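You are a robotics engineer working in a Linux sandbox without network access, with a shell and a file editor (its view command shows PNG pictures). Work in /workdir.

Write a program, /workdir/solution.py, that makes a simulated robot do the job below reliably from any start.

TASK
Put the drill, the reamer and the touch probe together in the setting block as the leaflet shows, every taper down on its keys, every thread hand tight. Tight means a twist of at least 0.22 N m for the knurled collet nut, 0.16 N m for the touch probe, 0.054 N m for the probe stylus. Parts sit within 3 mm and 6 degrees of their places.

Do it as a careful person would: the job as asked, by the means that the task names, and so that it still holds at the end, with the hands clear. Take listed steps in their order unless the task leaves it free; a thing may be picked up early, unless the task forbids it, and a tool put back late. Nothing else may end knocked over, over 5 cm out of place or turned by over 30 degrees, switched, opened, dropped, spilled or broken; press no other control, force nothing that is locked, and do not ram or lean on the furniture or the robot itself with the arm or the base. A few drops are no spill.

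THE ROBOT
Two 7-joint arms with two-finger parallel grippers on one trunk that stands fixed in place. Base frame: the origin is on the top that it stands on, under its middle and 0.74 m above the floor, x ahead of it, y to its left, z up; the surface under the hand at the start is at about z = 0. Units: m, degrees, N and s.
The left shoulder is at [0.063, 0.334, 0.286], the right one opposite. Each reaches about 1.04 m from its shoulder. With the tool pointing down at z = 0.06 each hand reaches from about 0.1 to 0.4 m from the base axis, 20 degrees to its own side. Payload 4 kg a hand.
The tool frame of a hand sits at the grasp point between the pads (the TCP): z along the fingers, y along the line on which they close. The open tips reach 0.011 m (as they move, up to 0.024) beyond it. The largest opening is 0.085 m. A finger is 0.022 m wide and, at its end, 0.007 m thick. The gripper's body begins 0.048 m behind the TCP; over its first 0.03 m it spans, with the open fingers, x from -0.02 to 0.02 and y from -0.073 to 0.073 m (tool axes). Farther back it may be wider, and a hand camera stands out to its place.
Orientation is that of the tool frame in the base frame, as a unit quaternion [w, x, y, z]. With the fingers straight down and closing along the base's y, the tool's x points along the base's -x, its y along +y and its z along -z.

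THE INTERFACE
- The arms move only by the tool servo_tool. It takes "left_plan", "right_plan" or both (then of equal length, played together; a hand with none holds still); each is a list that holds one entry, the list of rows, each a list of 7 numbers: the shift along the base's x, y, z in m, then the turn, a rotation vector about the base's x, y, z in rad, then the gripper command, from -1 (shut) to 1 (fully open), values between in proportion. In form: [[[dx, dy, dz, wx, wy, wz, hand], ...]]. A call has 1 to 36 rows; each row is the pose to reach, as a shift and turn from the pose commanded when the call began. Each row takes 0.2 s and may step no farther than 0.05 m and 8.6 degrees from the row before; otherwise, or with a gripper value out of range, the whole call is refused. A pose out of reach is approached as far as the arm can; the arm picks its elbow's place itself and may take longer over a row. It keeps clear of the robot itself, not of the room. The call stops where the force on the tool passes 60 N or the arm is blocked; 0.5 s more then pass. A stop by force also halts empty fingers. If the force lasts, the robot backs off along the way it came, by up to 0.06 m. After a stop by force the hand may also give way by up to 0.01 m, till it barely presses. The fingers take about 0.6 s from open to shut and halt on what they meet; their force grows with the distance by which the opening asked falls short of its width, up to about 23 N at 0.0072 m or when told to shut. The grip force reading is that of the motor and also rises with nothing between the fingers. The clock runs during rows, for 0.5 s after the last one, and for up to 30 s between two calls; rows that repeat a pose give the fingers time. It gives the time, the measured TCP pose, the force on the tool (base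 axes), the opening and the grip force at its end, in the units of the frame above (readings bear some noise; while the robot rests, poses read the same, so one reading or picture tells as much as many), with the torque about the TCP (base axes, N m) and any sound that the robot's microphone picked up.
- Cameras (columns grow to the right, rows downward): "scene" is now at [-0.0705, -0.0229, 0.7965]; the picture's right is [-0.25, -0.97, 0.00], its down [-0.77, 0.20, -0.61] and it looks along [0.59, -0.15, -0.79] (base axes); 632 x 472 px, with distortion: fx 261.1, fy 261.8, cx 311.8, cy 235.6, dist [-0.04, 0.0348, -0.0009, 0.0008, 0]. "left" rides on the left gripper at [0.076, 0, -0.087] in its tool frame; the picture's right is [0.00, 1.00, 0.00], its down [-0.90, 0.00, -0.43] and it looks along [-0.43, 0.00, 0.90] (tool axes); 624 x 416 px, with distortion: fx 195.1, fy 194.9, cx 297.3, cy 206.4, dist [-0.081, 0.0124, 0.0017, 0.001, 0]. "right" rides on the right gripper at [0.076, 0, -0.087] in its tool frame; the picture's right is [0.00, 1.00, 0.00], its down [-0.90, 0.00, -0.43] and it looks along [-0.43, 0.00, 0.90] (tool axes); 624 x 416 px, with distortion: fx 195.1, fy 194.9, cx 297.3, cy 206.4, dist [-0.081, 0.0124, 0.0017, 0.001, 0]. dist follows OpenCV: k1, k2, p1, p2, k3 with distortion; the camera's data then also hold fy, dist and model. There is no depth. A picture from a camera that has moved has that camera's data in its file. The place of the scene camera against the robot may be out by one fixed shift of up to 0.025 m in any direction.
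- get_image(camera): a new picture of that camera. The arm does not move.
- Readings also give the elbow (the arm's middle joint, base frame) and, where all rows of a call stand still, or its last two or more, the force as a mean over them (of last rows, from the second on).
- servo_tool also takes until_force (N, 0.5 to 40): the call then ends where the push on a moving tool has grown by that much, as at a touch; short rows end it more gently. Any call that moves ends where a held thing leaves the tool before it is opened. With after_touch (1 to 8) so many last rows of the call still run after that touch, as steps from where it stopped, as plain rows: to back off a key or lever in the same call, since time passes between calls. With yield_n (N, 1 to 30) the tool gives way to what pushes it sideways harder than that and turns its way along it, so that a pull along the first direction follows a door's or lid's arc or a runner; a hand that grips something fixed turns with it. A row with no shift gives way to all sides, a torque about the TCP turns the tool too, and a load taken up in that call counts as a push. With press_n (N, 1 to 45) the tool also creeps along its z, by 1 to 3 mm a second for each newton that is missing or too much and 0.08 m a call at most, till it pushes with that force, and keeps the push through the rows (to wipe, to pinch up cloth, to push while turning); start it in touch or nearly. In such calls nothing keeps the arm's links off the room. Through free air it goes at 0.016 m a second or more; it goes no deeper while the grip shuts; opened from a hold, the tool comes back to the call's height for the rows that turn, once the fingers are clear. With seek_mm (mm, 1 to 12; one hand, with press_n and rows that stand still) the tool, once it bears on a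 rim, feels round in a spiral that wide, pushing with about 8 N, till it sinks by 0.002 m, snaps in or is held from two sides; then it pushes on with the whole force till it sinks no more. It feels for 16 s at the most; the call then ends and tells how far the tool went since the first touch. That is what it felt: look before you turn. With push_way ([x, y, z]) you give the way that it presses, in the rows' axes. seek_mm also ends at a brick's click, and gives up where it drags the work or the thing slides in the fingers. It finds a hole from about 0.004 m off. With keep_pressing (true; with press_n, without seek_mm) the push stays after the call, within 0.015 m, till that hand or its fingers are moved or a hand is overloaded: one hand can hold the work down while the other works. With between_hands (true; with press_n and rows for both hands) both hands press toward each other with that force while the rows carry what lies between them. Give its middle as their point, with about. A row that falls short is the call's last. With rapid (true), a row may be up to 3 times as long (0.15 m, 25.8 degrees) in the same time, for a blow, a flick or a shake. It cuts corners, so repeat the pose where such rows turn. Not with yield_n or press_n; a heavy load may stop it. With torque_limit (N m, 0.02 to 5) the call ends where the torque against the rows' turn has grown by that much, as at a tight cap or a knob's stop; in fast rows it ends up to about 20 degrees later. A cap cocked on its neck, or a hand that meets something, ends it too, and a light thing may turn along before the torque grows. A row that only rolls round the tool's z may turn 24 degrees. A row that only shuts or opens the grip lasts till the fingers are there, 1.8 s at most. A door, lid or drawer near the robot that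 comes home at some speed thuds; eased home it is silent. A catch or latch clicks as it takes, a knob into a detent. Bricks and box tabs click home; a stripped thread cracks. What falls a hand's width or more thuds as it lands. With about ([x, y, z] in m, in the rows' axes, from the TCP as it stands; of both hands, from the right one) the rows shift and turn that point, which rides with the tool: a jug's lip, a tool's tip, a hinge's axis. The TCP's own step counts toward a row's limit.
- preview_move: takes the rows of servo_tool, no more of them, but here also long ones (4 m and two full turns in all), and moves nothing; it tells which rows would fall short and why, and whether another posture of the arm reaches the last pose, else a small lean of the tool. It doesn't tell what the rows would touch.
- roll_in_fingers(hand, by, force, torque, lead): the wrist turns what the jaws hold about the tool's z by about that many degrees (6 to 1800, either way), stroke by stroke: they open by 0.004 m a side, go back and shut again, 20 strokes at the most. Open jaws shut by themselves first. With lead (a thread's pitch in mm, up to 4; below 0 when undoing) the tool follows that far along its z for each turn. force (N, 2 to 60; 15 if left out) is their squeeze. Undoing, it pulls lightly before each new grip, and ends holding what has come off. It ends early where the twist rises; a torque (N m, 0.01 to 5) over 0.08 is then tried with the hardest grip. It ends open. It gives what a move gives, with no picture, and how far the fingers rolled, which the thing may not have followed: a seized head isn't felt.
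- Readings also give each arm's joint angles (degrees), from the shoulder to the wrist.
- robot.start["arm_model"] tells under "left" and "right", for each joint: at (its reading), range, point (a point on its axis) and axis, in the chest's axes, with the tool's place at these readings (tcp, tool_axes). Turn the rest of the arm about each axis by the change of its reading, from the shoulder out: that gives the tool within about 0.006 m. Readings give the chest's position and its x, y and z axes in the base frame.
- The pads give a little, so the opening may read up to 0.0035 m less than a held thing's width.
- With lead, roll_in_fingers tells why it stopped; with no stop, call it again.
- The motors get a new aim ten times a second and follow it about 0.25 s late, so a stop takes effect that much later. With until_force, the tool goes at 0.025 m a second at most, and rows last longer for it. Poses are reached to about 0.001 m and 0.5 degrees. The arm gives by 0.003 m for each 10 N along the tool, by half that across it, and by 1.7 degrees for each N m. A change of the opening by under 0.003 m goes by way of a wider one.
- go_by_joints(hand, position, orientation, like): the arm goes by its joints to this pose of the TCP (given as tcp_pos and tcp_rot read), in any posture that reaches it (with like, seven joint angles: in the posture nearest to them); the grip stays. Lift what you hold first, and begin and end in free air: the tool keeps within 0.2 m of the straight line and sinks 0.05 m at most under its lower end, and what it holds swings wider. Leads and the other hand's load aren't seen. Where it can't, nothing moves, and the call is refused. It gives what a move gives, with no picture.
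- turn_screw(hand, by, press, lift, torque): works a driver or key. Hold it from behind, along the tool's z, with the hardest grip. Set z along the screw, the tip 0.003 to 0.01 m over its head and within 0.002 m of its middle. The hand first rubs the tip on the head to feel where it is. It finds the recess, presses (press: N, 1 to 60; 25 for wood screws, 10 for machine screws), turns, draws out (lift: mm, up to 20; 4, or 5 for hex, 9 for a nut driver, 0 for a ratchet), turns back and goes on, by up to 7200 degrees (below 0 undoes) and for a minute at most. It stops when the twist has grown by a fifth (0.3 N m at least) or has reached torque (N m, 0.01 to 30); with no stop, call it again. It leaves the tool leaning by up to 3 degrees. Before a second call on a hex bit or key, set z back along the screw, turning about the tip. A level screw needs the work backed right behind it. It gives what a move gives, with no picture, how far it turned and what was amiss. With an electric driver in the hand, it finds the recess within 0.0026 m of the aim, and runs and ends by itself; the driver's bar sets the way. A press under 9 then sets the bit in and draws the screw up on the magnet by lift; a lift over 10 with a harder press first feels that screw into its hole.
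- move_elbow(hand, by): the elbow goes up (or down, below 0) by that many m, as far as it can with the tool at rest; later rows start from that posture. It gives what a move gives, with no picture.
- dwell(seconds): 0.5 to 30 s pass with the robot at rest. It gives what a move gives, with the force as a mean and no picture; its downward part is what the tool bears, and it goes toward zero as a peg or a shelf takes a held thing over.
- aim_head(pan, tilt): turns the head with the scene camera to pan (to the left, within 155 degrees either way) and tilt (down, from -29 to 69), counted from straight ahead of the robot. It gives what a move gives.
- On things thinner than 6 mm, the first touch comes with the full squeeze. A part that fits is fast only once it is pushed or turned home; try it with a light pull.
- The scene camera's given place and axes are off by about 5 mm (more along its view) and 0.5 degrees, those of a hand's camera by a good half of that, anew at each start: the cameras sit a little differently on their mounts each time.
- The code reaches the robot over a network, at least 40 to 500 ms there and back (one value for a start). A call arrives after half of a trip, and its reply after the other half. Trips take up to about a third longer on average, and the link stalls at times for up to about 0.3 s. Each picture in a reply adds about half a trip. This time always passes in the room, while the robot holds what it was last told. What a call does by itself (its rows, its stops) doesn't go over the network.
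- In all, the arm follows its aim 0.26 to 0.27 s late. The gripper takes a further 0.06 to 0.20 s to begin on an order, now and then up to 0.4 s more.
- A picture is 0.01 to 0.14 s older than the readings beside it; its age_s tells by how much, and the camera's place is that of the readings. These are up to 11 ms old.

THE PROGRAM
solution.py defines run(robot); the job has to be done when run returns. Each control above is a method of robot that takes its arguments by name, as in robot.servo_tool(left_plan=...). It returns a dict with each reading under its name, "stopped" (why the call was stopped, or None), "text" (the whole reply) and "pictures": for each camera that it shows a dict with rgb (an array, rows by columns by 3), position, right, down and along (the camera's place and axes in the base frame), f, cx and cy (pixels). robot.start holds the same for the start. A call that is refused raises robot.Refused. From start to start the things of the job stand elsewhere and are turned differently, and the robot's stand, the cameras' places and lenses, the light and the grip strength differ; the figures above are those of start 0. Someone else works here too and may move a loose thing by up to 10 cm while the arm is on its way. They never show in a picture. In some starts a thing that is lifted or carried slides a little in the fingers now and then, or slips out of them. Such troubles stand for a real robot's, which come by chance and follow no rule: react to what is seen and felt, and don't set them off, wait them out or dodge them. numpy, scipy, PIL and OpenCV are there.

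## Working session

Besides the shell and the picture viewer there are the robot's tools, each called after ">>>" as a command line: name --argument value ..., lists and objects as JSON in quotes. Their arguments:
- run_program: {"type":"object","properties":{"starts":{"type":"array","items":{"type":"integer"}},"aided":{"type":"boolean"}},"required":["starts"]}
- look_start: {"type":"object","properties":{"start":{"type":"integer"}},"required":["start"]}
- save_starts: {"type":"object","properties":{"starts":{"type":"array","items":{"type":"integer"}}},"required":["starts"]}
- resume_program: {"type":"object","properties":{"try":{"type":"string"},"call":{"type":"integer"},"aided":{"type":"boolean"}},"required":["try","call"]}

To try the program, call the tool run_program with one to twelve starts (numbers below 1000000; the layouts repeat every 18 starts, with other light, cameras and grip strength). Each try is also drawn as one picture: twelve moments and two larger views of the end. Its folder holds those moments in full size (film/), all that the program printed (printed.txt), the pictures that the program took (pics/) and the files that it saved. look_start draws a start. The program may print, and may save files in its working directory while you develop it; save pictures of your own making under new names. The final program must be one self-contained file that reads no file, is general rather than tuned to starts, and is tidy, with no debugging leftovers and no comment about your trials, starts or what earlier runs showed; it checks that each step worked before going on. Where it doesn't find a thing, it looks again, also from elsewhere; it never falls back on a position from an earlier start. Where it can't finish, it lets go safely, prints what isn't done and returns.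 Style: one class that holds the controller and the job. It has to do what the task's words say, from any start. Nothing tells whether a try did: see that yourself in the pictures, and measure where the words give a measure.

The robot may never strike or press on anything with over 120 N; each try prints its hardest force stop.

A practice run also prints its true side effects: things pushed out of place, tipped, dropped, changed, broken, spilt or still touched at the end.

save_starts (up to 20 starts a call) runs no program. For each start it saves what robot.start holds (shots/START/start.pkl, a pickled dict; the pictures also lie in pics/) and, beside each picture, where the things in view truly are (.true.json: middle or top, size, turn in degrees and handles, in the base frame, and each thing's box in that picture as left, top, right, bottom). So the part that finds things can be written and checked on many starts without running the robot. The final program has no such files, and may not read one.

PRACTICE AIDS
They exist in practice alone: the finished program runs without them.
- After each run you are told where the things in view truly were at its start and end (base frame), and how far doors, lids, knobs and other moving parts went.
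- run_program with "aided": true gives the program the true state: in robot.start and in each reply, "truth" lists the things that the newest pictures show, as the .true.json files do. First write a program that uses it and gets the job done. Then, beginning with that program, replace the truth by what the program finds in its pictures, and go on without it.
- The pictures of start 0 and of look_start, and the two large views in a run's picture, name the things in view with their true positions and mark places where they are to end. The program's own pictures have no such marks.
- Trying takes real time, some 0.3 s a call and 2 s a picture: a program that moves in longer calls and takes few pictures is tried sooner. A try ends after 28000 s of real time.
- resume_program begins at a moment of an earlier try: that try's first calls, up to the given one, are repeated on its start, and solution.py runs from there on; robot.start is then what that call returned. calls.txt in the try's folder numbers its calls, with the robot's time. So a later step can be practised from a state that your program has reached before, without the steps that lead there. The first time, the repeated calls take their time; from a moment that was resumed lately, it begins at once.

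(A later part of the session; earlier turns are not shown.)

>>> run_program --starts '[13,14,0,5]' --aided true

```text
start 13: the program ran to its end; ended at 1432 s after 496 calls; force stops 0; side effects: none; picture: runs/021_start13/film.png
truly, at the start (base frame, m): collet chuck middle [0.131, -0.061, 0.023], turned -72.0 degrees; collet middle [0.285, -0.247, 0.017], turned -40.0 degrees; collet chuck middle [0.24, -0.002, 0.023], turned 120.0 degrees; collet middle [0.422, -0.192, 0.017], turned -93.0 degrees; twist drill middle [0.524, -0.409, 0.049], turned -43.0 degrees; reamer middle [0.484, -0.453, 0.042], turned -43.0 degrees; probe shank middle [0.255, -0.07, 0.023], turned -142.0 degrees; knurled collet nut middle [0.302, -0.362, 0.014], turned -162.0 degrees; knurled collet nut middle [0.531, -0.29, 0.014], turned 49.0 degrees; touch probe middle [0.412, -0.102, 0.021], turned -159.0 degrees; probe stylus middle [0.443, -0.497, 0.043], turned -43.0 degrees; taper carrier middle [0.204, 0.066, 0.037], turned -51.0 degrees; leaflet middle [0.719, -0.228, 0.133], turned -46.0 degrees
truly, at the end (base frame, m): collet chuck middle [0.343, -0.223, 0.073], turned -44.0 degrees; collet middle [0.342, -0.223, 0.125], turned -43.0 degrees; collet chuck middle [0.272, -0.152, 0.073], turned -46.0 degrees; collet middle [0.272, -0.153, 0.125], turned -81.0 degrees; twist drill middle [0.273, -0.153, 0.153], turned 1.0 degrees; reamer middle [0.342, -0.223, 0.146], turned 17.0 degrees; probe shank middle [0.413, -0.293, 0.068], turned 135.0 degrees; knurled collet nut middle [0.272, -0.152, 0.133], turned -157.0 degrees; knurled collet nut middle [0.343, -0.223, 0.133], turned 37.0 degrees; touch probe middle [0.413, -0.293, 0.129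], turned 139.0 degrees; probe stylus middle [0.413, -0.293, 0.172], turned -13.0 degrees
done 11 cpu 113 t 1432.3 setbacks 1

start 14: the program ran to its end; ended at 1420 s after 446 calls; force stops 0; side effects: none; picture: runs/021_start14/film.png
truly, at the start (base frame, m): collet chuck middle [0.122, -0.242, 0.023], turned -136.0 degrees; collet middle [0.347, 0.06, 0.017], turned 171.0 degrees; collet chuck middle [0.232, -0.204, 0.023], turned 48.0 degrees; collet middle [0.364, -0.298, 0.017], turned -32.0 degrees; twist drill middle [0.603, -0.324, 0.049], turned -46.0 degrees; reamer middle [0.56, -0.366, 0.042], turned -46.0 degrees; probe shank middle [0.216, -0.098, 0.019], turned 137.0 degrees; knurled collet nut middle [0.43, -0.512, 0.014], turned -119.0 degrees; knurled collet nut middle [0.468, -0.146, 0.014], turned -88.0 degrees; touch probe middle [0.323, -0.403, 0.021], turned -83.0 degrees; probe stylus middle [0.517, -0.408, 0.043], turned -46.0 degrees; tool board middle [0.56, -0.366, 0.011], turned -46.0 degrees
truly, at the end (base frame, m): collet chuck middle [0.379, -0.188, 0.073], turned -45.0 degrees; collet chuck middle [0.308, -0.117, 0.073], turned -44.0 degrees; collet middle [0.307, -0.117, 0.125], turned 12.0 degrees; twist drill middle [0.308, -0.117, 0.153], turned -2.0 degrees; reamer middle [0.379, -0.187, 0.146], turned -18.0 degrees; probe shank middle [0.449, -0.258, 0.068], turned 136.0 degrees; knurled collet nut middle [0.379, -0.188, 0.133], turned -73.0 degrees; knurled collet nut middle [0.308, -0.117, 0.133], turned -98.0 degrees; touch probe middle [0.449, -0.258, 0.129], turned -68.0 degrees; probe stylus middle [0.449, -0.258, 0.172], turned -17.0 degrees
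done 11 cpu 101 t 1419.5 setbacks 0

start 0: the program ran to its end; ended at 1670 s after 616 calls; force stops 0; side effects: none; picture: runs/021_start0/film.png
truly, at the start (base frame, m): collet chuck middle [0.302, -0.032, 0.023], turned -89.0 degrees; collet middle [0.289, -0.275, 0.017], turned -30.0 degrees; collet chuck middle [0.231, -0.124, 0.035], turned -29.0 degrees; collet middle [0.176, 0.132, 0.017], turned -177.0 degrees; twist drill middle [0.543, -0.413, 0.049], turned -40.0 degrees; reamer middle [0.505, -0.459, 0.042], turned -40.0 degrees; probe shank middle [0.39, -0.055, 0.018], turned -174.0 degrees; knurled collet nut middle [0.191, -0.261, 0.014], turned -123.0 degrees; knurled collet nut middle [0.274, -0.391, 0.014], turned -159.0 degrees; touch probe middle [0.176, -0.41, 0.021], turned -66.0 degrees; probe stylus middle [0.466, -0.505, 0.043], turned -40.0 degrees; tool board middle [0.505, -0.459, 0.011], turned -40.0 degrees; leaflet middle [0.741, -0.239, 0.133], turned -46.0 degrees; taper carrier middle [0.141, -0.064, 0.037], turned -45.0 degrees
truly, at the end (base frame, m): collet chuck middle [0.272, -0.152, 0.073], turned -45.0 degrees; collet chuck middle [0.343, -0.222, 0.073], turned 136.0 degrees; collet middle [0.342, -0.222, 0.125], turned 94.0 degrees; twist drill middle [0.272, -0.153, 0.153], turned 3.0 degrees; reamer middle [0.342, -0.223, 0.146], turned 22.0 degrees; probe shank middle [0.413, -0.293, 0.068], turned -46.0 degrees; knurled collet nut middle [0.272, -0.152, 0.133], turned -129.0 degrees; knurled collet nut middle [0.343, -0.222, 0.133], turned -169.0 degrees; touch probe middle [0.413, -0.293, 0.129], turned -54.0 degrees; probe stylus middle [0.413, -0.293, 0.172], turned -14.0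 degrees
done 11 cpu 172 t 1670.5 setbacks 3

start 5: the program ran to its end; ended at 1350 s after 455 calls; force stops 0; side effects: none; picture: runs/021_start5/film.png
truly, at the start (base frame, m): collet chuck middle [0.3, 0.01, 0.023], turned -79.0 degrees; collet middle [0.426, 0.139, 0.017], turned -26.0 degrees; collet chuck middle [0.183, -0.146, 0.023], turned -149.0 degrees; collet middle [0.242, -0.424, 0.017], turned -90.0 degrees; twist drill middle [0.56, -0.436, 0.049], turned -76.0 degrees; reamer middle [0.501, -0.45, 0.042], turned -76.0 degrees; probe shank middle [0.138, -0.199, 0.019], turned 104.0 degrees; knurled collet nut middle [0.455, -0.121, 0.014], turned 155.0 degrees; knurled collet nut middle [0.327, -0.305, 0.014], turned 59.0 degrees; touch probe middle [0.188, -0.312, 0.021], turned 21.0 degrees; probe stylus middle [0.443, -0.464, 0.043], turned -76.0 degrees; tool board middle [0.501, -0.45, 0.011], turned -76.0 degrees; leaflet middle [0.716, -0.261, 0.133], turned -34.0 degrees; taper carrier middle [0.177, -0.028, 0.037], turned -45.0 degrees
truly, at the end (base frame, m): collet chuck middle [0.308, -0.117, 0.073], turned 136.0 degrees; collet middle [0.307, -0.117, 0.125], turned -99.0 degrees; collet chuck middle [0.378, -0.188, 0.073], turned 136.0 degrees; collet middle [0.378, -0.188, 0.125], turned -106.0 degrees; twist drill middle [0.307, -0.117, 0.153], turned -31.0 degrees; reamer middle [0.378, -0.188, 0.146], turned -16.0 degrees; probe shank middle [0.448, -0.258, 0.068], turned -43.0 degrees; knurled collet nut middle [0.308, -0.117, 0.133], turned 159.0 degrees; knurled collet nut middle [0.378, -0.188, 0.133], turned 31.0 degrees; touch probe middle [0.448, -0.258, 0.129], turned -67.0 degrees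; probe stylus middle [0.448, -0.258, 0.172], turned -45.0 degrees
done 11 cpu 87 t 1349.8 setbacks 0
```

```bash
cd /workdir/runs; grep -v '^   #\|^   view\|foot\|hole' 021_start0/log.txt | cut -c1-170 | head -220
```

```text
== 0.0 0
block 0.5897045066503435
carrier [ 0.151  -0.0647 -0.7503] 0.5452526912874683
leaflet [ 0.7407 -0.2407 -0.8014] 0.8180802875987999
board [ 0.5029 -0.4566 -0.7163] 0.6735028053376623
calibration 47 0.2283189433278911 [-1.7383  0.5604 -4.273   1.4018 -4.7398  2.8007  2.1252  1.2305 -2.2481  1.698   0.535   1.4648]
calibration 46 0.211803166280035 [-1.6897  0.8213 -4.69    1.0004 -4.6278  3.0092  2.1008  1.6678 -2.5203  0.7197  0.2138  1.3236]
carrier [ 0.1437 -0.064  -0.8036] 0.6403448057522325
leaflet [ 0.7433 -0.2368 -0.7819] 0.781124485931099
board [ 0.5048 -0.4592 -0.7052] 0.7835281953774176
   found chuck 0.23 err [1.8, 0.3, -0.1] tilt 89/88
   found chuck 0.23 err [1.1, 1.8, -0.4] tilt 90/89
   found nut 0.51 err [0.0, -0.0, -0.5] tilt 0/0
   found nut 0.46 err [0.5, -0.0, -0.5] tilt 0/0
   found probe 0.4 err [0.3, -0.3, 0.0] tilt 0/0
   found shank 0.12 err [0.7, -0.1, 1.3] tilt 74/75
   found collet 0.31 err [0.6, -0.8, 0.0] tilt 0/0
== 89.3 0
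   review shank 0.17
   observed chuck 0.27 err [2.2, 0.2, 0.3] tilt 89/88
   plan chuck right 75 0.012 0.9 0.066 4.2 plan_seat
   hover 0.29 0.3 0.91 [ 0.0205 -0.1719 -0.1454] err [2.3, -0.0, 0.2] tilt 90/88
   in hand chuck 75 0.9 believed err [2.2, -0.0, 0.4] tilt 90/88
== 151.3 0
   in hand chuck 75 0.9 believed err [2.7, 0.6, 0.1] tilt 0/2
== 171.9 0
   measured chuck 0.4 0.077 err [0.6, -0.4, -1.0] tilt 0/0
   measured chuck 0.39 0.077 err [0.6, -0.4, -1.0] tilt 0/0
   in hand chuck 0 0.0 believed err [-0.6, 0.0, 1.0] tilt 0/0
== 202.9 0
   measured chuck 0.34 0.0765 err [0.6, -0.4, -1.5] tilt 0/0
   measured chuck 0.36 0.0765 err [0.6, -0.4, -1.5] tilt 0/0
== 211.1 1
   observed shank 0.15 err [0.6, -0.4, 1.5] tilt 75/75
   plan shank right 55 0.012 0.0 0.066 1.5 plan_seat
   hover 0.21 0.3 1.0 [ 0.0288  0.2944 -0.0809] err [0.7, -0.0, 1.3] tilt 74/75
   in hand shank 55 0.0 believed err [0.2, 0.4, -1.4] tilt 74/76
== 235.0 1
   in hand shank 55 0.0 believed err [3.2, 0.4, -3.7] tilt 0/0
== 258.6 1
   measured shank 0.24 0.084 err [0.1, 0.2, -0.5] tilt 0/0
   measured shank 0.28 0.0835 err [0.1, 0.2, -1.0] tilt 0/0
   in hand shank 0 0.0 believed err [0.1, 0.5, 1.0] tilt 0/0
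== 295.1 1
   measured shank 0.19 0.0775 err [1.1, -0.8, -1.0] tilt 0/0
   measured shank 0.21 0.0775 err [1.1, -0.8, -1.0] tilt 0/0
== 303.1 2
   review nut 0.55
   observed chuck 0.24 err [1.3, 0.7, -0.4] tilt 91/89
   plan chuck left 75 0.038 2.0 0.052 4.2 plan_aside
   hover 0.3 0.4 0.8 [0.1073 0.4728 0.3956] err [1.4, 1.2, -0.1] tilt 89/89
   in hand chuck 75 2.0 believed err [-1.6, 0.1, 0.5] tilt 89/89
   in hand chuck 75 2.0 believed err [-19.5, 0.2, -22.2] tilt 90/38
== 362.5 2
   observed chuck 0.27 err [1.5, 1.0, -0.0] tilt 90/88
== 370.3 2
   observed chuck 0.29 err [1.6, 0.7, 0.0] tilt 90/88
   found collet 0.12 err [7.4, 160.6, 12.5] tilt 98/0
   plan chuck left 65 0.012 0.6 0.066 2.2 plan_seat
   hover 0.34 0.37 1.0 [0.0005 0.2163 0.2783] err [1.5, 1.0, 0.4] tilt 91/88
   in hand chuck 65 0.6 believed err [1.2, 0.1, 0.1] tilt 91/89
== 401.0 2
SETBACK the left arm stopped: stopped (left hand): the held thing left the tool; the commanded pose is now the measured one
== 404.2 2
carrier [ 0.1452 -0.0637 -0.7854] 0.5966658781757381
leaflet [ 0.742  -0.2383 -0.7871] 0.6524335053147865
board [ 0.5047 -0.4596 -0.6985] 0.5625943467083262
   review collet 0.32
   review nut 0.41
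   found chuck 0.27 err [0.9, 0.9, -0.1] tilt 89/88
   observed chuck 0.27 err [1.2, 1.4, 0.1] tilt 89/88
   plan chuck left 55 0.012 0.0 0.066 1.1 plan_seat
   hover 0.31 0.33 1.0 [-0.1296 -0.2291 -0.1827] err [1.1, 1.2, -0.1] tilt 89/88
   in hand chuck 55 0.0 believed err [0.8, -0.3, 0.6] tilt 89/89
== 451.7 2
   in hand chuck 55 0.0 believed err [1.5, -0.5, 0.7] tilt 0/1
== 473.2 2
   measured chuck 0.38 0.0835 err [0.3, -0.1, -0.5] tilt 0/0
   measured chuck 0.4 0.0835 err [0.3, -0.1, -0.5] tilt 0/0
   in hand chuck 0 0.0 believed err [-0.1, -0.5, 0.5] tilt 0/0
== 507.1 2
   measured chuck 0.36 0.0785 err [0.3, -0.1, 0.5] tilt 0/0
   measured chuck 0.37 0.0775 err [0.3, -0.1, -0.5] tilt 0/0
== 516.8 3
   review nut 0.58
   observed collet 0.25 err [0.6, -1.0, 0.0] tilt 0/0
   plan collet left 0 0.03 0.0 0.045 0.6 plan_seat
   hover 0.26 0.25 1.0 [-0.0675 -0.0619  0.    ] err [0.6, -1.0, 0.0] tilt 0/0
   in hand collet 0 0.0 believed err [0.6, -0.2, 0.0] tilt 0/1
== 552.7 3
   in hand collet 0 0.0 believed err [0.6, -0.1, 0.2] tilt 0/1
== 564.5 3
   measured collet 0.4 0.1085 err [0.6, 0.6, 0.5] tilt 0/0
   measured collet 0.33 0.1085 err [0.6, 0.6, 0.5] tilt 0/0
== 579.4 4
   observed collet 0.04 err [53.1, 33.7, -112.5] tilt 90/0
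SETBACK the collet cannot be gripped where it is
== 620.6 4
carrier [ 0.1428 -0.064  -0.792 ] 0.7745550162699917
leaflet [ 0.7456 -0.2399 -0.8007] 0.43369640818718735
board [ 0.5074 -0.4597 -0.6475] 0.1350703634317304
   review nut 0.58
   measured collet 0.16 0.129 err [84.3, -81.0, 4.0] tilt 90/0
   measured collet 0.08 0.105 err [84.3, -81.0, -20.0] tilt 90/0
   measured collet 0.07 0.105 err [84.3, -81.0, -20.0] tilt 90/0
carrier [ 0.1422 -0.0643 -0.782 ] 0.7455276495559193
leaflet [ 0.7406 -0.2406 -0.7985] 0.6742922365267066
board [ 0.5051 -0.4593 -0.702 ] 0.7750329953969433
   review drill 0.57
   review nut 0.6
   review nut 0.61
   found collet 0.23 err [0.0, -0.5, 0.0] tilt 0/0
   observed collet 0.28 err [0.2, -0.4, 0.0] tilt 0/0
   plan collet right 0 0.03 0.0 0.045 0.6 plan_seat
   hover 0.31 0.33 1.0 [ 0.0792 -0.1874  0.    ] err [0.2, -0.6, 0.0] tilt 0/0
   in hand collet 0 0.0 believed err [0.2, -0.4, -0.0] tilt 0/1
== 783.9 4
   in hand collet 0 0.0 believed err [-0.3, 0.1, -1.2] tilt 0/0
== 797.2 4
   measured collet 0.18 0.109 err [0.3, 0.9, 1.0] tilt 0/0
   measured collet 0.22 0.1075 err [0.3, 0.9, -0.5] tilt 0/0
== 805.9 5
   review reamer 0.29
   observed drill 0.56 err [0.6, -0.6, -0.5] tilt 0/0
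   plan drill right 0 0.07 0.0 0.03 0.4 plan_seat
   hover 0.58 0.65 1.0 [0.3051 0.1291 0.    ] err [0.9, -0.5, -0.5] tilt 0/0
   in hand drill 0 0.0 believed err [0.8, 0.2, 0.5] tilt 0/0
== 828.5 5
   in hand drill 0 0.0 believed err [0.9, 0.2, 0.2] tilt 0/0
== 842.9 5
   measured drill 0.37 0.108 err [0.6, -0.4, -0.5] tilt 0/0
   measured drill 0.43 0.1075 err [0.6, -0.4, -1.0] tilt 0/0
== 854.5 6
   review stylus 0.41
   observed reamer 0.45 err [0.2, -0.4, -0.0] tilt 0/0
   plan reamer right 0 0.06 0.0 0.029 0.6 plan_seat
   hover 0.44 0.41 1.0 [ 0.0176 -0.1709  0.    ] err [0.2, -0.6, -0.0] tilt 0/0
   in hand reamer 0 0.0 believed err [1.4, 0.4, 0.0] tilt 0/0
== 881.4 6
   in hand reamer 0 0.0 believed err [0.4, -0.6, 0.1] tilt 0/0
== 895.7 6
   measured reamer 0.18 0.1075 err [0.3, 0.9, -0.5] tilt 0/0
   measured reamer 0.25 0.1075 err [0.3, 0.9, -0.5] tilt 0/0
== 904.3 7
   observed nut 0.54 err [0.3, -0.4, -0.5] tilt 0/0
   plan nut left 0 0.016 0.0 0.063 1.0 plan_seat
   hover 0.6 0.6 1.0 [-0.0211  0.0244  0.    ] err [0.2, -0.3, -0.5] tilt 0/0
   in hand nut 0 0.0 believed err [0.4, 0.1, 0.5] tilt 0/0
SETBACK the left arm stopped: stopped in row 4 (left hand): the held thing left the tool; the commanded pose is now the measured one
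== 962.3 7
carrier [ 0.1425 -0.0645 -0.7778] 0.8972369274643914
leaflet [ 0.7309 -0.2414 -0.7942] 0.2174949100902693
board [ 0.504  -0.4598 -0.7052] 0.5458013139716689
   review nut 0.56
   review probe 0.56
   found nut 0.53 err [0.7, -0.3, -0.5] tilt 0/0
   observed nut 0.53 err [0.8, -0.3, -0.5] tilt 0/0
   plan nut left 0 0.016 0.0 0.063 1.4 plan_seat
   hover 0.6 0.64 1.0 [-0.0993  0.0446  0.    ] err [0.7, -0.3, -0.5] tilt 0/0
   in hand nut 0 0.0 believed err [0.3, -0.2, 0.5] tilt 0/0
== 1028.0 7
   in hand nut 0 0.0 believed err [0.8, 0.4, 0.5] tilt 0/0
== 1136.5 7
   measured nut 0.49 0.1205 err [0.6, -0.4, 1.0] tilt 0/0
   measured nut 0.46 0.1195 err [0.6, -0.4, 0.0] tilt 0/0
== 1151.7 8
   review probe 0.48
   observed nut 0.5 err [0.1, 0.2, -0.5] tilt 0/0
   plan nut left 20 0.016 1.3 0.063 1.7 plan_seat
   hover 0.62 0.8 1.0 [ 0.087  -0.2468  0.    ] err [0.2, -0.1, -0.5] tilt 0/0
   in hand nut 20 1.3 believed err [-0.1, 0.4, 0.5] tilt 0/0
== 1176.7 8
   in hand nut 20 1.3 believed err [-0.3, 0.1, -0.6] tilt 0/1
== 1191.3 8
   measured nut 0.45 0.125 err [0.3, -0.1, 0.5] tilt 0/0
   measured nut 0.47 0.125 err [0.3, -0.1, 0.5] tilt 0/0
   in hand nut 0 0.0 believed err [-0.3, 0.2, -0.5] tilt 0/0
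== 1318.8 8
   measured nut 0.45 0.119 err [0.3, -1.1, -0.5] tilt 0/0
   measured nut 0.43 0.1195 err [0.3, -1.1, 0.0] tilt 0/0
== 1329.3 9
   observed probe 0.47 err [0.6, -0.6, 0.0] tilt 0/0
   plan probe left 20 0.016 1.3 0.064 1.9 plan_seat
   hover 0.53 0.62 1.0 [0.0031 0.4723 0.    ] err [0.6, -0.1, 0.0] tilt 0/0
   in hand probe 20 1.3 believed err [-0.9, -0.0, -0.3] tilt 0/0
== 1360.9 9
   in hand probe 20 1.3 believed err [-0.6, -0.0, 0.0] tilt 0/1
== 1376.7 9
   measured probe 0.37 0.1135 err [0.1, 0.2, 0.5] tilt 0/0
   measured probe 0.32 0.114 err [0.1, 0.2, 1.0] tilt 0/0
   in hand probe 0 0.0 believed err [0.2, -0.2, -1.0] tilt 0/0
== 1513.8 9
   measured probe 0.36 0.1085 err [0.1, 0.2, 0.5] tilt 0/0
   measured probe 0.43 0.109 err [0.1, 0.2, 1.0] tilt 0/0
== 1521.9 10
   observed stylus 0.34 err [0.3, -0.0, 0.3] tilt 0/0
   plan stylus right 0 0.015 0.0 0.033 1.5 plan_seat
   hover 0.38 0.43 1.0 [ 0.0191 -0.0023  0.    ] err [0.3, -0.0, 0.3] tilt 0/0
   in hand stylus 0 0.0 believed err [0.0, 0.2, 0.8] tilt 0/1
== 1544.8 10
   in hand stylus 0 0.0 believed err [0.5, 0.4, 0.7] tilt 0/1
== 1647.3 10
   measured stylus 0.14 0.144 err [1.1, -0.8, -0.8] tilt 0/0
   measured stylus 0.24 0.1445 err [1.1, -0.8, -0.3] tilt 0/0
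```

View /workdir/runs/021_start0/film.png

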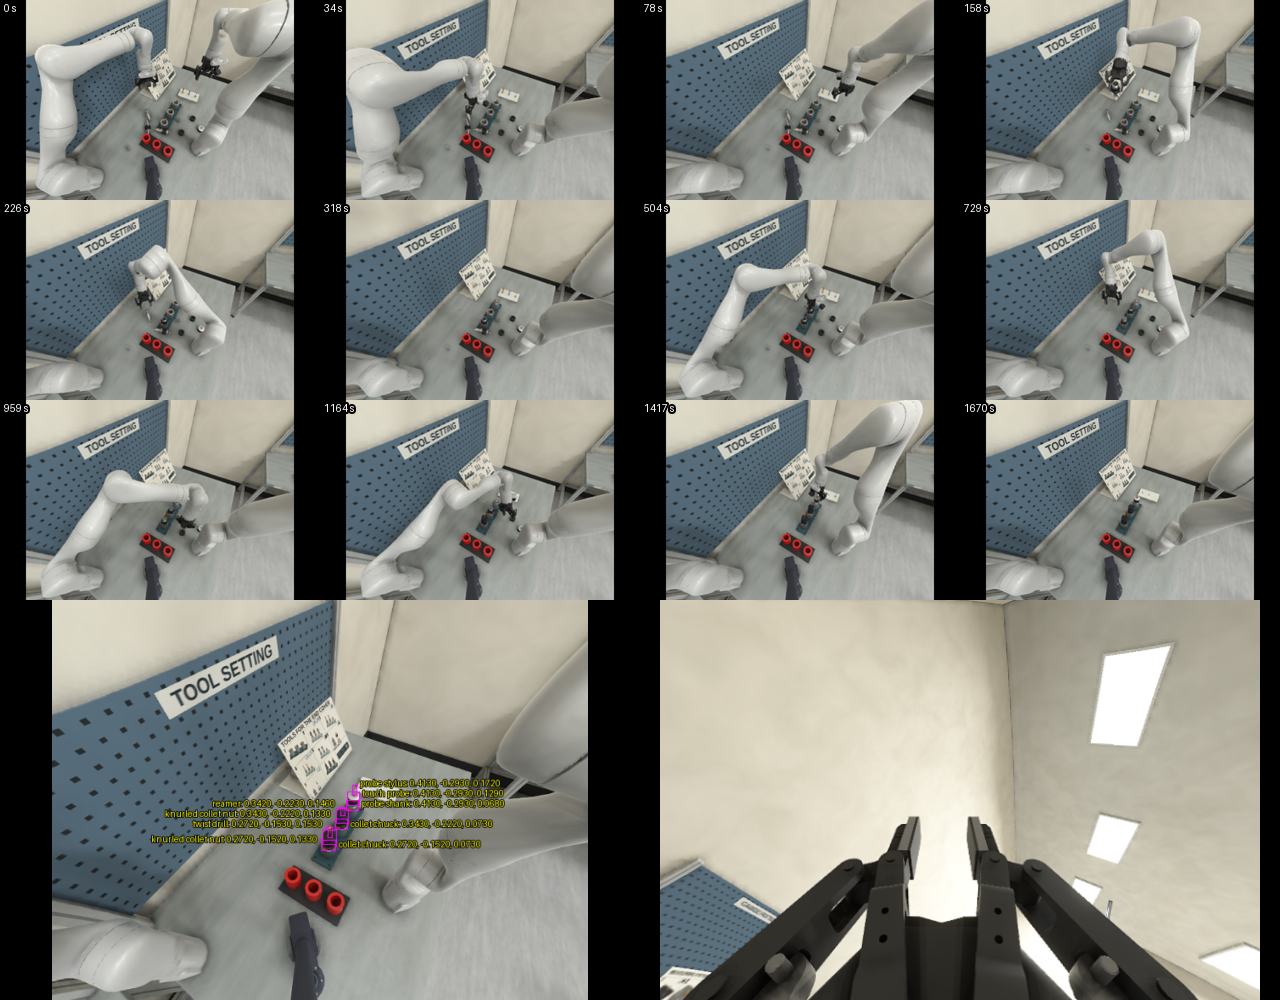

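```bash
cd /workdir/runs; for r in 021_start13 021_start14 021_start5; do echo "=== $r"; grep  'SETBACK\|found\|plan \|in hand\|!!' $r/log.txt | cut -c1-130 | awk '!/in hand/ || /err \[.*([3-9]\.|[0-9][0-9]\.).*\]/' | sed 's/^ *//' | tr '\n' ';' ; echo; done; grep -h 'measured' 021_*/log.txt | awk '{print $2,$3}' | sort | awk '{a[$1]=a[$1]" "$2} END{for(k in a) print k,a[k]}'
```

```text
=== 021_start13
found chuck 0.27 err [1.2, -0.4, 0.8] tilt 91/89;found chuck 0.19 err [-1.8, -1.4, -0.1] tilt 89/88;found nut 0.6 err [-0.8, -0.8, -0.5] tilt 0/0;found nut 0.46 err [-0.7, -0.9, -0.5] tilt 0/0;found probe 0.43 err [-0.1, -0.2, 0.0] tilt 0/0;found shank 0.14 err [-0.2, -1.0, 1.2] tilt 92/92;found collet 0.32 err [-0.8, -0.4, 0.0] tilt 0/0;found collet 0.24 err [-0.7, -1.4, 0.0] tilt 0/0;plan chuck right 55 0.012 1.4 0.066 4.7 plan_seat;plan chuck left 45 0.012 2.7 0.066 8.8 plan_seat;plan shank right 65 0.012 0.6 0.066 2.3 plan_seat;plan collet right 0 0.03 0.0 0.045 0.4 plan_seat;plan collet left 0 0.03 0.0 0.045 1.7 plan_seat;plan drill right 0 0.07 0.0 0.03 0.4 plan_seat;plan reamer right 0 0.06 0.0 0.029 0.6 plan_seat;plan nut right 0 0.016 0.0 0.063 0.6 plan_seat;SETBACK the nut has moved;plan nut right 20 0.016 1.3 0.063 2.0 plan_seat;plan nut right 0 0.016 0.0 0.063 0.5 plan_aside;plan nut right 0 0.016 0.0 0.063 0.5 plan_seat;plan probe right 0 0.016 0.0 0.064 0.5 plan_seat;plan stylus right 0 0.015 0.0 0.033 1.5 plan_seat;
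=== 021_start14
found chuck 0.28 err [-0.5, 1.1, -0.0] tilt 89/89;found chuck 0.24 err [0.2, -0.8, 0.0] tilt 89/89;found nut 0.65 err [0.0, -0.1, -0.5] tilt 0/0;found nut 0.55 err [-0.5, 0.2, -0.5] tilt 0/0;found probe 0.48 err [-0.7, -0.6, 0.0] tilt 0/0;found shank 0.12 err [-0.4, -0.2, 0.4] tilt 74/74;found collet 0.3 err [-0.0, 0.5, 0.0] tilt 0/0;found collet 0.18 err [-0.5, 0.4, 0.0] tilt 0/0;plan chuck right 55 0.012 0.0 0.066 1.6 plan_seat;plan chuck right 45 0.012 1.7 0.058 8.0 plan_seat;plan shank left 75 -0.034 4.3 0.037 8.0 plan_pull;plan shank left 55 0.012 0.0 0.066 1.6 plan_seat;plan collet right 0 0.03 0.0 0.045 0.6 plan_seat;plan collet right 0 0.03 0.0 0.045 0.4 plan_seat;plan drill right 0 0.07 0.0 0.03 0.5 plan_seat;plan reamer right 0 0.06 0.0 0.029 0.4 plan_seat;plan nut right 0 0.016 0.0 0.063 0.4 plan_seat;plan nut right 0 0.016 0.0 0.063 0.8 plan_seat;plan probe right 0 0.016 0.0 0.064 1.5 plan_seat;plan stylus right 0 0.015 0.0 0.033 1.5 plan_seat;
=== 021_start5
found chuck 0.29 err [-2.1, -0.6, 0.1] tilt 90/89;found chuck 0.26 err [-1.2, 0.6, 0.0] tilt 90/90;found nut 0.64 err [-1.3, 0.2, -0.5] tilt 0/0;found nut 0.56 err [-1.0, -0.1, -0.5] tilt 0/0;found probe 0.36 err [-0.7, -0.3, 0.0] tilt 0/0;found shank 0.18 err [-1.5, -0.0, 1.2] tilt 75/74;found collet 0.26 err [-0.2, -0.3, 0.0] tilt 0/0;found collet 0.16 err [-1.3, -0.8, 0.0] tilt 0/0;plan chuck right 55 0.012 0.0 0.066 1.5 plan_seat;plan shank left 55 0.012 0.0 0.066 2.0 plan_seat;plan chuck left 65 0.012 0.6 0.066 2.9 plan_seat;in hand chuck 0 0.0 believed err [-0.3, 0.9, -3.5] tilt 0/1;plan collet left 0 0.03 0.0 0.045 0.8 plan_seat;plan collet left 20 0.03 1.3 0.045 1.9 plan_seat;plan drill right 0 0.07 0.0 0.03 0.5 plan_seat;plan reamer right 0 0.06 0.0 0.029 0.5 plan_seat;plan nut right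 0 0.016 0.0 0.063 0.5 plan_seat;plan nut right 0 0.016 0.0 0.063 1.6 plan_seat;plan probe right 35 0.016 1.6 0.064 2.2 plan_seat;plan stylus right 0 0.015 0.0 0.033 1.6 plan_seat;
t334.5  r
t204.4  r
reamer  0.18 0.19 0.2 0.2 0.22 0.25 0.26 0.3
t504.1  l
t335.2  r
t1373.7  l
shank  0.1 0.13 0.15 0.16 0.17 0.18 0.19 0.2 0.2 0.21 0.23 0.23 0.24 0.24 0.28 0.29
drill  0.37 0.39 0.4 0.4 0.43 0.43 0.51 0.54
nut  0.35 0.37 0.37 0.4 0.4 0.4 0.41 0.42 0.42 0.42 0.43 0.45 0.45 0.45 0.45 0.46 0.47 0.47 0.49 0.5
the  left left
t958.7  l
t403.2  l
collet  0.07 0.08 0.16 0.18 0.21 0.22 0.26 0.28 0.28 0.33 0.34 0.36 0.38 0.4 0.41 0.43 0.45 0.45 0.46
chuck  0.23 0.25 0.26 0.28 0.3 0.31 0.32 0.33 0.34 0.34 0.34 0.35 0.35 0.36 0.36 0.36 0.36 0.36 0.36 0.36 0.36 0.37 0.37 0.37 0.37 0.37 0.37 0.38 0.39 0.39 0.4 0.4
t199.8  r
t207.9  r
t535.5  r
t341.9  l
probe  0.24 0.3 0.32 0.35 0.36 0.37 0.41 0.43 0.43 0.49 0.52 0.52
t292.1  r
t205.8  r
t460.7  r
t452.0  l
stylus  0.14 0.18 0.21 0.21 0.24 0.28 0.28 0.36
```

```bash
cd /workdir/runs; awk '/SETBACK the nut has moved/{f=1} f' 021_start13/log.txt | grep -v '^   view\|hole' | cut -c1-190 | head -90; grep -B14 'SETBACK the nut has moved' 021_start13/log.txt | cut -c1-190
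```

```text
SETBACK the nut has moved
== 746.3 7
   #331 t749.4 r 6r [49.2,-29.8,-3.1] 25d  -> [580.2,-320.2,89.6] F[0.0,-0.1,-0.4] Mz-0.03 o63.3 
   #333 t754.7 r 21r [-100.0,-16.6,-9.7] 121d  -> [481.0,-337.2,79.9] F[0.2,0.5,0.1] Mz-0.02 o63.3 
   observed nut 0.36 err [1.9, -1.8, -0.5] tilt 180/0
== 754.7 7
   #335 t759.9 r 12r [-209.8,-75.1,259.8] 33d  -> [270.8,-412.1,340.0] F[-0.2,-0.1,0.2] Mz0.02 o63.3 
   #336 t762.6 r 10r [0.4,-0.2,-250.3] 0d  -> [270.0,-413.1,90.1] F[-0.8,1.3,-0.3] Mz0.0 o63.3 
   #338 t765.8 r go_by_joints  -> [351.0,-393.1,89.5] F[0.6,0.2,0.7] Mz-0.03 o63.3 
   observed nut 0.4 err [0.5, -0.6, -0.5] tilt 0/0
   plan nut right 20 0.016 1.3 0.063 2.0 plan_seat
   #340 t768.1 r 2r [0.0,0.0,0.0] 0d  -> [350.8,-393.3,89.6] F[0.0,-0.6,0.2] Mz0.04 o63.3 
   #341 t770.4 r 8r [-41.5,5.4,-1.6] 34d  -> [308.9,-387.8,88.4] F[0.5,1.4,-0.6] Mz-0.01 o63.3 
   hover 0.56 0.85 1.0 [-0.0688  0.1527  0.    ] err [0.4, -0.4, -0.5] tilt 0/0
   #343 t773.4 r 2r [-4.0,15.9,-45.5] 0d {'until_force': 8} -> [304.9,-372.3,42.8] F[0.3,-0.2,-0.7] Mz0.02 o63.3 
   #344 t774.5 r 2r [-0.6,2.7,-6.5] 0d {'until_force': 8} -> [304.6,-369.6,36.9] F[-0.8,0.0,0.2] Mz0.01 o63.3 
   #345 t775.6 r 2r [-0.7,1.7,-5.3] 0d {'until_force': 8} -> [303.9,-367.1,31.0] F[0.7,0.0,0.9] Mz0.0 o63.3 
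   #346 t777.7 r 2r [0.0,0.0,0.0] 0d  -> [304.4,-367.6,31.2] F[0.7,0.7,1.5] Mz0.0 o42.8 
   in hand nut 20 1.3 believed err [-0.4, -0.1, 0.4] tilt 0/0
   #348 t779.9 r 6r [0.0,0.0,30.0] 0d {'until_force': 25} -> [304.4,-367.4,60.8] F[0.1,0.5,-1.4] Mz-0.01 o42.8 
   #349 t781.4 r 4r [0.0,0.0,60.0] 0d  -> [304.4,-367.2,120.8] F[-0.7,0.0,-1.0] Mz0.0 o42.8 
== 781.4 7
   #350 t783.3 r 5r [0.5,0.0,90.0] 0d  -> [304.6,-366.8,210.6] F[0.3,-0.5,-1.1] Mz0.0 o42.8 
   #351 t785.9 r 9r [-29.1,209.9,45.6] 30d  -> [274.3,-157.9,256.3] F[0.3,-0.1,-0.4] Mz-0.02 o42.8 
   in hand nut 20 1.3 believed err [-0.4, 0.4, 0.3] tilt 0/0
   #353 t787.3 r 1r [1.2,1.0,-10.1] 0d {'until_force': 5} -> [275.6,-156.3,246.5] F[-0.7,0.7,-1.1] Mz-0.02 o42.8 
   #354 t788.5 r 2r [-0.1,-0.6,-7.3] 0d {'until_force': 5} -> [276.1,-157.2,239.3] F[0.5,0.5,-1.9] Mz0.02 o42.8 
   #355 t789.6 r 2r [-0.6,0.3,-5.1] 0d {'until_force': 5} -> [275.5,-156.8,234.2] F[-0.1,-0.7,-1.4] Mz0.01 o42.8 
   #356 t792.7 r 12r [-0.0,-0.1,-53.5] 0d {'until_force': 5} -> [276.8,-156.4,180.1] F[0.2,0.5,-0.8] Mz-0.03 o42.8 
   #357 t795.7 r 13r [-1.3,-0.5,-31.9] 0d {'until_force': 4} -> [275.4,-156.8,155.4] F[-0.2,2.5,0.9] Mz-0.01 o42.8 {'stopped': "stopped in row 12 (right hand): the force on the tool changed 
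   foot [-0.0001  0.0002  0.1242]
   foot [-0.0001  0.0002  0.1242]
   foot [-0.0001  0.0002  0.1242]
   foot [-0.0001  0.0002  0.1242]
   #358 t797.2 r 2r [0.0,0.0,0.0] 0d  -> [275.0,-157.3,155.3] F[-0.3,-0.1,0.7] Mz-0.01 o57.4 
   #359 t798.7 r 4r [14.7,-14.5,56.3] 0d  -> [289.8,-172.6,211.8] F[-0.1,-1.0,0.1] Mz0.01 o57.4 
== 798.7 7
   #360 t802.9 r 17r [-36.2,-53.8,5.0] 106d  -> [253.1,-225.4,217.0] F[1.2,-0.6,-1.0] Mz0.02 o57.4 
   #361 t804.4 r 4r [0.5,-1.0,-40.2] 0d  -> [254.1,-226.6,176.4] F[-0.3,0.3,0.0] Mz0.02 o57.4 
   measured nut 0.45 0.123 err [-0.4, 0.0, -1.5] tilt 0/0
   #363 t806.5 r 5r [0.5,-0.3,90.0] 0d  -> [253.3,-225.8,265.9] F[-0.2,0.7,-0.5] Mz-0.01 o57.4 
   #364 t811.3 r go_by_joints  -> [324.0,-98.3,266.7] F[0.0,-0.3,0.0] Mz0.0 o57.4 
   #365 t813.0 r 5r [-0.2,-0.1,-89.9] 0d  -> [323.8,-99.0,176.0] F[-0.7,0.0,0.6] Mz-0.02 o57.4 
   measured nut 0.47 0.123 err [-0.4, 0.0, -1.5] tilt 0/0
   #367 t814.9 r 2r [0.0,0.0,0.0] 0d  -> [323.9,-98.9,176.4] F[-0.4,1.1,-0.1] Mz0.0 o63.3 
   #368 t818.0 r 11r [-52.3,-54.1,289.2] 58d  -> [270.4,-153.0,465.7] F[-0.4,-0.2,-0.6] Mz-0.04 o63.3 
   #369 t820.7 r 10r [1.2,0.0,-250.1] 0d  -> [272.6,-153.1,216.6] F[-0.4,0.0,-0.3] Mz0.0 o63.3 
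   #370 t823.3 r 2r [-1.0,0.1,-49.0] 0d {'until_force': 8} -> [271.2,-152.6,168.0] F[-0.3,-0.1,-0.4] Mz0.0 o63.3 
   #371 t824.5 r 2r [0.4,-0.4,-7.4] 0d {'until_force': 8} -> [271.8,-153.5,160.1] F[0.2,0.1,0.2] Mz-0.01 o63.3 
   #372 t825.6 r 2r [-0.2,0.5,-4.5] 0d {'until_force': 8} -> [271.7,-153.0,155.6] F[0.3,0.4,0.6] Mz-0.02 o63.3 
   #373 t827.1 r 2r [0.0,0.0,0.0] 0d  -> [272.0,-152.8,155.8] F[-1.0,-0.3,0.5] Mz0.01 o41.8 
   in hand nut 0 0.0 believed err [-0.1, -0.5, 1.5] tilt 0/0
   #375 t896.2 r roll_in_fingers {'by': 900,'lead': 1.5,'torque': 0.4} -> [272.3,-152.5,152.6] F[0.6,0.0,-0.7] Mz0.01 o63.4 {'fingers rolled': 900.0,'strokes': 6}
   #376 t926.2 r roll_in_fingers {'by': 900,'lead': 1.5,'torque': 0.4} -> [271.6,-151.6,152.3] F[-0.6,0.6,0.0] Mz-0.01 o62.3 {'stopped': 'the twist at the wrist rose to the torque asked for'
   #377 t927.7 r 2r [0.0,0.0,0.0] 0d  -> [271.6,-151.6,152.3] F[0.2,-0.2,-0.3] Mz-0.03 o76.3 
   #378 t929.6 r 6r [-1.4,0.7,90.0] 0d  -> [270.6,-150.6,242.7] F[-0.6,-0.8,-0.5] Mz0.01 o76.3 
== 929.6 7
   #379 t933.9 r go_by_joints  -> [199.5,-131.6,176.7] F[0.4,0.5,0.1] Mz0.0 o76.3 
   measured nut 0.35 0.121 err [-0.4, -1.0, 1.5] tilt 0/0
   #381 t938.9 r go_by_joints  -> [326.7,-100.8,177.0] F[0.6,-0.3,0.6] Mz0.04 o76.3 
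   measured nut 0.42 0.1205 err [-0.4, -1.0, 1.0] tilt 0/0
== 938.9 8
   #383 t945.1 r go_by_joints  -> [571.1,-233.5,89.2] F[-0.2,-0.6,-0.9] Mz-0.01 o76.3 
   #385 t952.6 r go_by_joints  -> [455.5,-236.6,179.3] F[0.2,0.2,0.7] Mz0.03 o76.3 
   #386 t954.3 r 5r [-0.5,0.4,-89.6] 0d  -> [454.5,-235.6,90.5] F[-0.1,-0.3,-1.3] Mz0.01 o76.3 
   observed nut 0.56 err [-0.3, -1.0, -0.5] tilt 0/0
   plan nut right 0 0.016 0.0 0.063 0.5 plan_aside
   #388 t956.5 r 2r [0.0,0.0,0.0] 0d  -> [454.6,-235.6,90.7] F[0.0,0.2,0.1] Mz-0.01 o63.2 
   #389 t959.0 r 9r [56.1,1.6,1.9] 49d  -> [511.5,-234.0,92.3] F[0.7,-0.4,-0.2] Mz-0.01 o63.2 
   hover 0.6 0.57 1.0 [-0.006  -0.3466  0.    ] err [-0.3, -1.4, -0.5] tilt 0/0
   #391 t962.0 r 2r [-0.8,-0.4,-47.7] 0d {'until_force': 8} -> [509.5,-234.3,44.8] F[-0.2,-0.3,0.3] Mz0.01 o63.2 
   #392 t963.1 r 2r [1.2,-0.1,-7.2] 0d {'until_force': 8} -> [510.8,-234.6,37.3] F[0.0,0.4,0.2] Mz0.03 o63.2 
   #393 t964.2 r 2r [-0.1,0.2,-4.7] 0d {'until_force': 8} -> [511.4,-234.4,32.2] F[0.0,0.8,-0.1] Mz-0.04 o63.2 
   #394 t965.7 r 2r [0.0,0.0,0.0] 0d  -> [511.5,-234.2,32.1] F[0.3,-0.5,0.1] Mz0.0 o41.6 
   in hand nut 0 0.0 believed err [-0.2, 0.0, 0.5] tilt 0/0
   #396 t968.0 r 6r [0.0,0.0,30.0] 0d {'until_force': 25} -> [510.6,-234.5,63.0] F[-1.0,0.3,-0.4] Mz0.01 o41.6 
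   #397 t969.5 r 4r [0.0,0.0,60.0] 0d  -> [511.4,-234.3,123.2] F[0.5,0.4,-0.5] Mz0.01 o41.6 
   #398 t972.5 r 11r [-83.5,265.1,160.9] 15d  -> [427.7,30.1,282.0] F[0.9,-0.1,-1.5] Mz0.04 o41.6 
   #399 t974.6 r 7r [0.2,0.7,-157.9] 0d  -> [428.4,31.2,125.6] F[-0.2,0.3,-2.0] Mz0.01 o41.6 
   in hand nut 0 0.0 believed err [0.5, -0.1, -0.0] tilt 1/0
   #401 t978.7 r 3r [-0.5,-0.4,-76.5] 1d {'until_force': 3} -> [427.7,30.9,48.8] F[0.0,-0.3,-1.8] Mz0.0 o41.6 
   #402 t981.6 r 11r [0.2,-0.1,-20.7] 0d {'until_force': 3} -> [427.3,30.6,32.1] F[-0.1,0.0,0.8] Mz0.01 o41.6 {'stopped': "stopped in row 11 (right hand): the force on the tool changed by as
   #403 t982.9 r 2r [0.0,0.0,0.0] 0d  -> [427.3,30.6,32.0] F[-1.3,0.5,0.3] Mz0.0 o57.1 
   #404 t985.0 r 7r [0.2,-0.2,90.0] 0d  -> [427.9,29.8,122.3] F[0.7,-0.4,0.2] Mz0.03 o57.1 
== 985.0 8
   #405 t987.5 r 7r [-59.1,-0.5,-32.6] 36d  -> [369.2,30.1,89.4] F[-0.1,-0.3,-0.3] Mz-0.01 o57.1 
   #407 t992.5 r 20r [57.5,20.5,17.7] 125d  -> [425.9,50.4,107.0] F[0.3,-0.1,-0.3] Mz0.02 o57.1 
   observed nut 0.54 err [-0.4, -1.3, -0.5] tilt 0/0
   plan nut right 0 0.016 0.0 0.063 0.5 plan_seat
   #409 t994.7 r 2r [0.0,0.0,0.0] 0d  -> [425.9,50.5,106.9] F[0.4,0.1,-0.1] Mz0.0 o63.4 
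   view 75 right
   measured reamer 0.26 0.1085 err [0.3, 0.3, 0.5] tilt 0/0
== 731.0 7
   #323 t734.5 r 8r [165.9,-51.7,-69.8] 30d  -> [528.4,-347.2,130.2] F[-0.7,-0.2,-1.0] Mz0.0 o23.7 
   #324 t736.0 r 4r [0.4,-1.4,-40.5] 0d  -> [529.3,-349.1,89.3] F[0.4,0.0,0.4] Mz-0.02 o23.7 
   view 76 right
   #326 t741.2 r 21r [20.8,58.3,17.8] 125d  -> [550.5,-290.3,107.5] F[0.3,-0.5,-0.5] Mz-0.03 o23.7 
   view 77 right
   observed nut 0.43 err [-0.0, -0.2, -0.5] tilt 0/0
   plan nut right 0 0.016 0.0 0.063 0.6 plan_seat
   #328 t743.8 r 2r [0.0,0.0,0.0] 0d  -> [550.5,-290.5,107.2] F[0.5,0.2,0.0] Mz0.04 o63.3 
   #329 t746.3 r 9r [-19.5,0.3,-14.6] 49d  -> [531.2,-290.5,92.8] F[0.3,0.0,-0.5] Mz-0.04 o63.3 
   view 78 right
   hover 0.28 -0.2 1.0 [ 0.0162 -0.0138  0.    ] err [20.0, -57.3, -0.5] tilt 0/0
SETBACK the nut has moved
```

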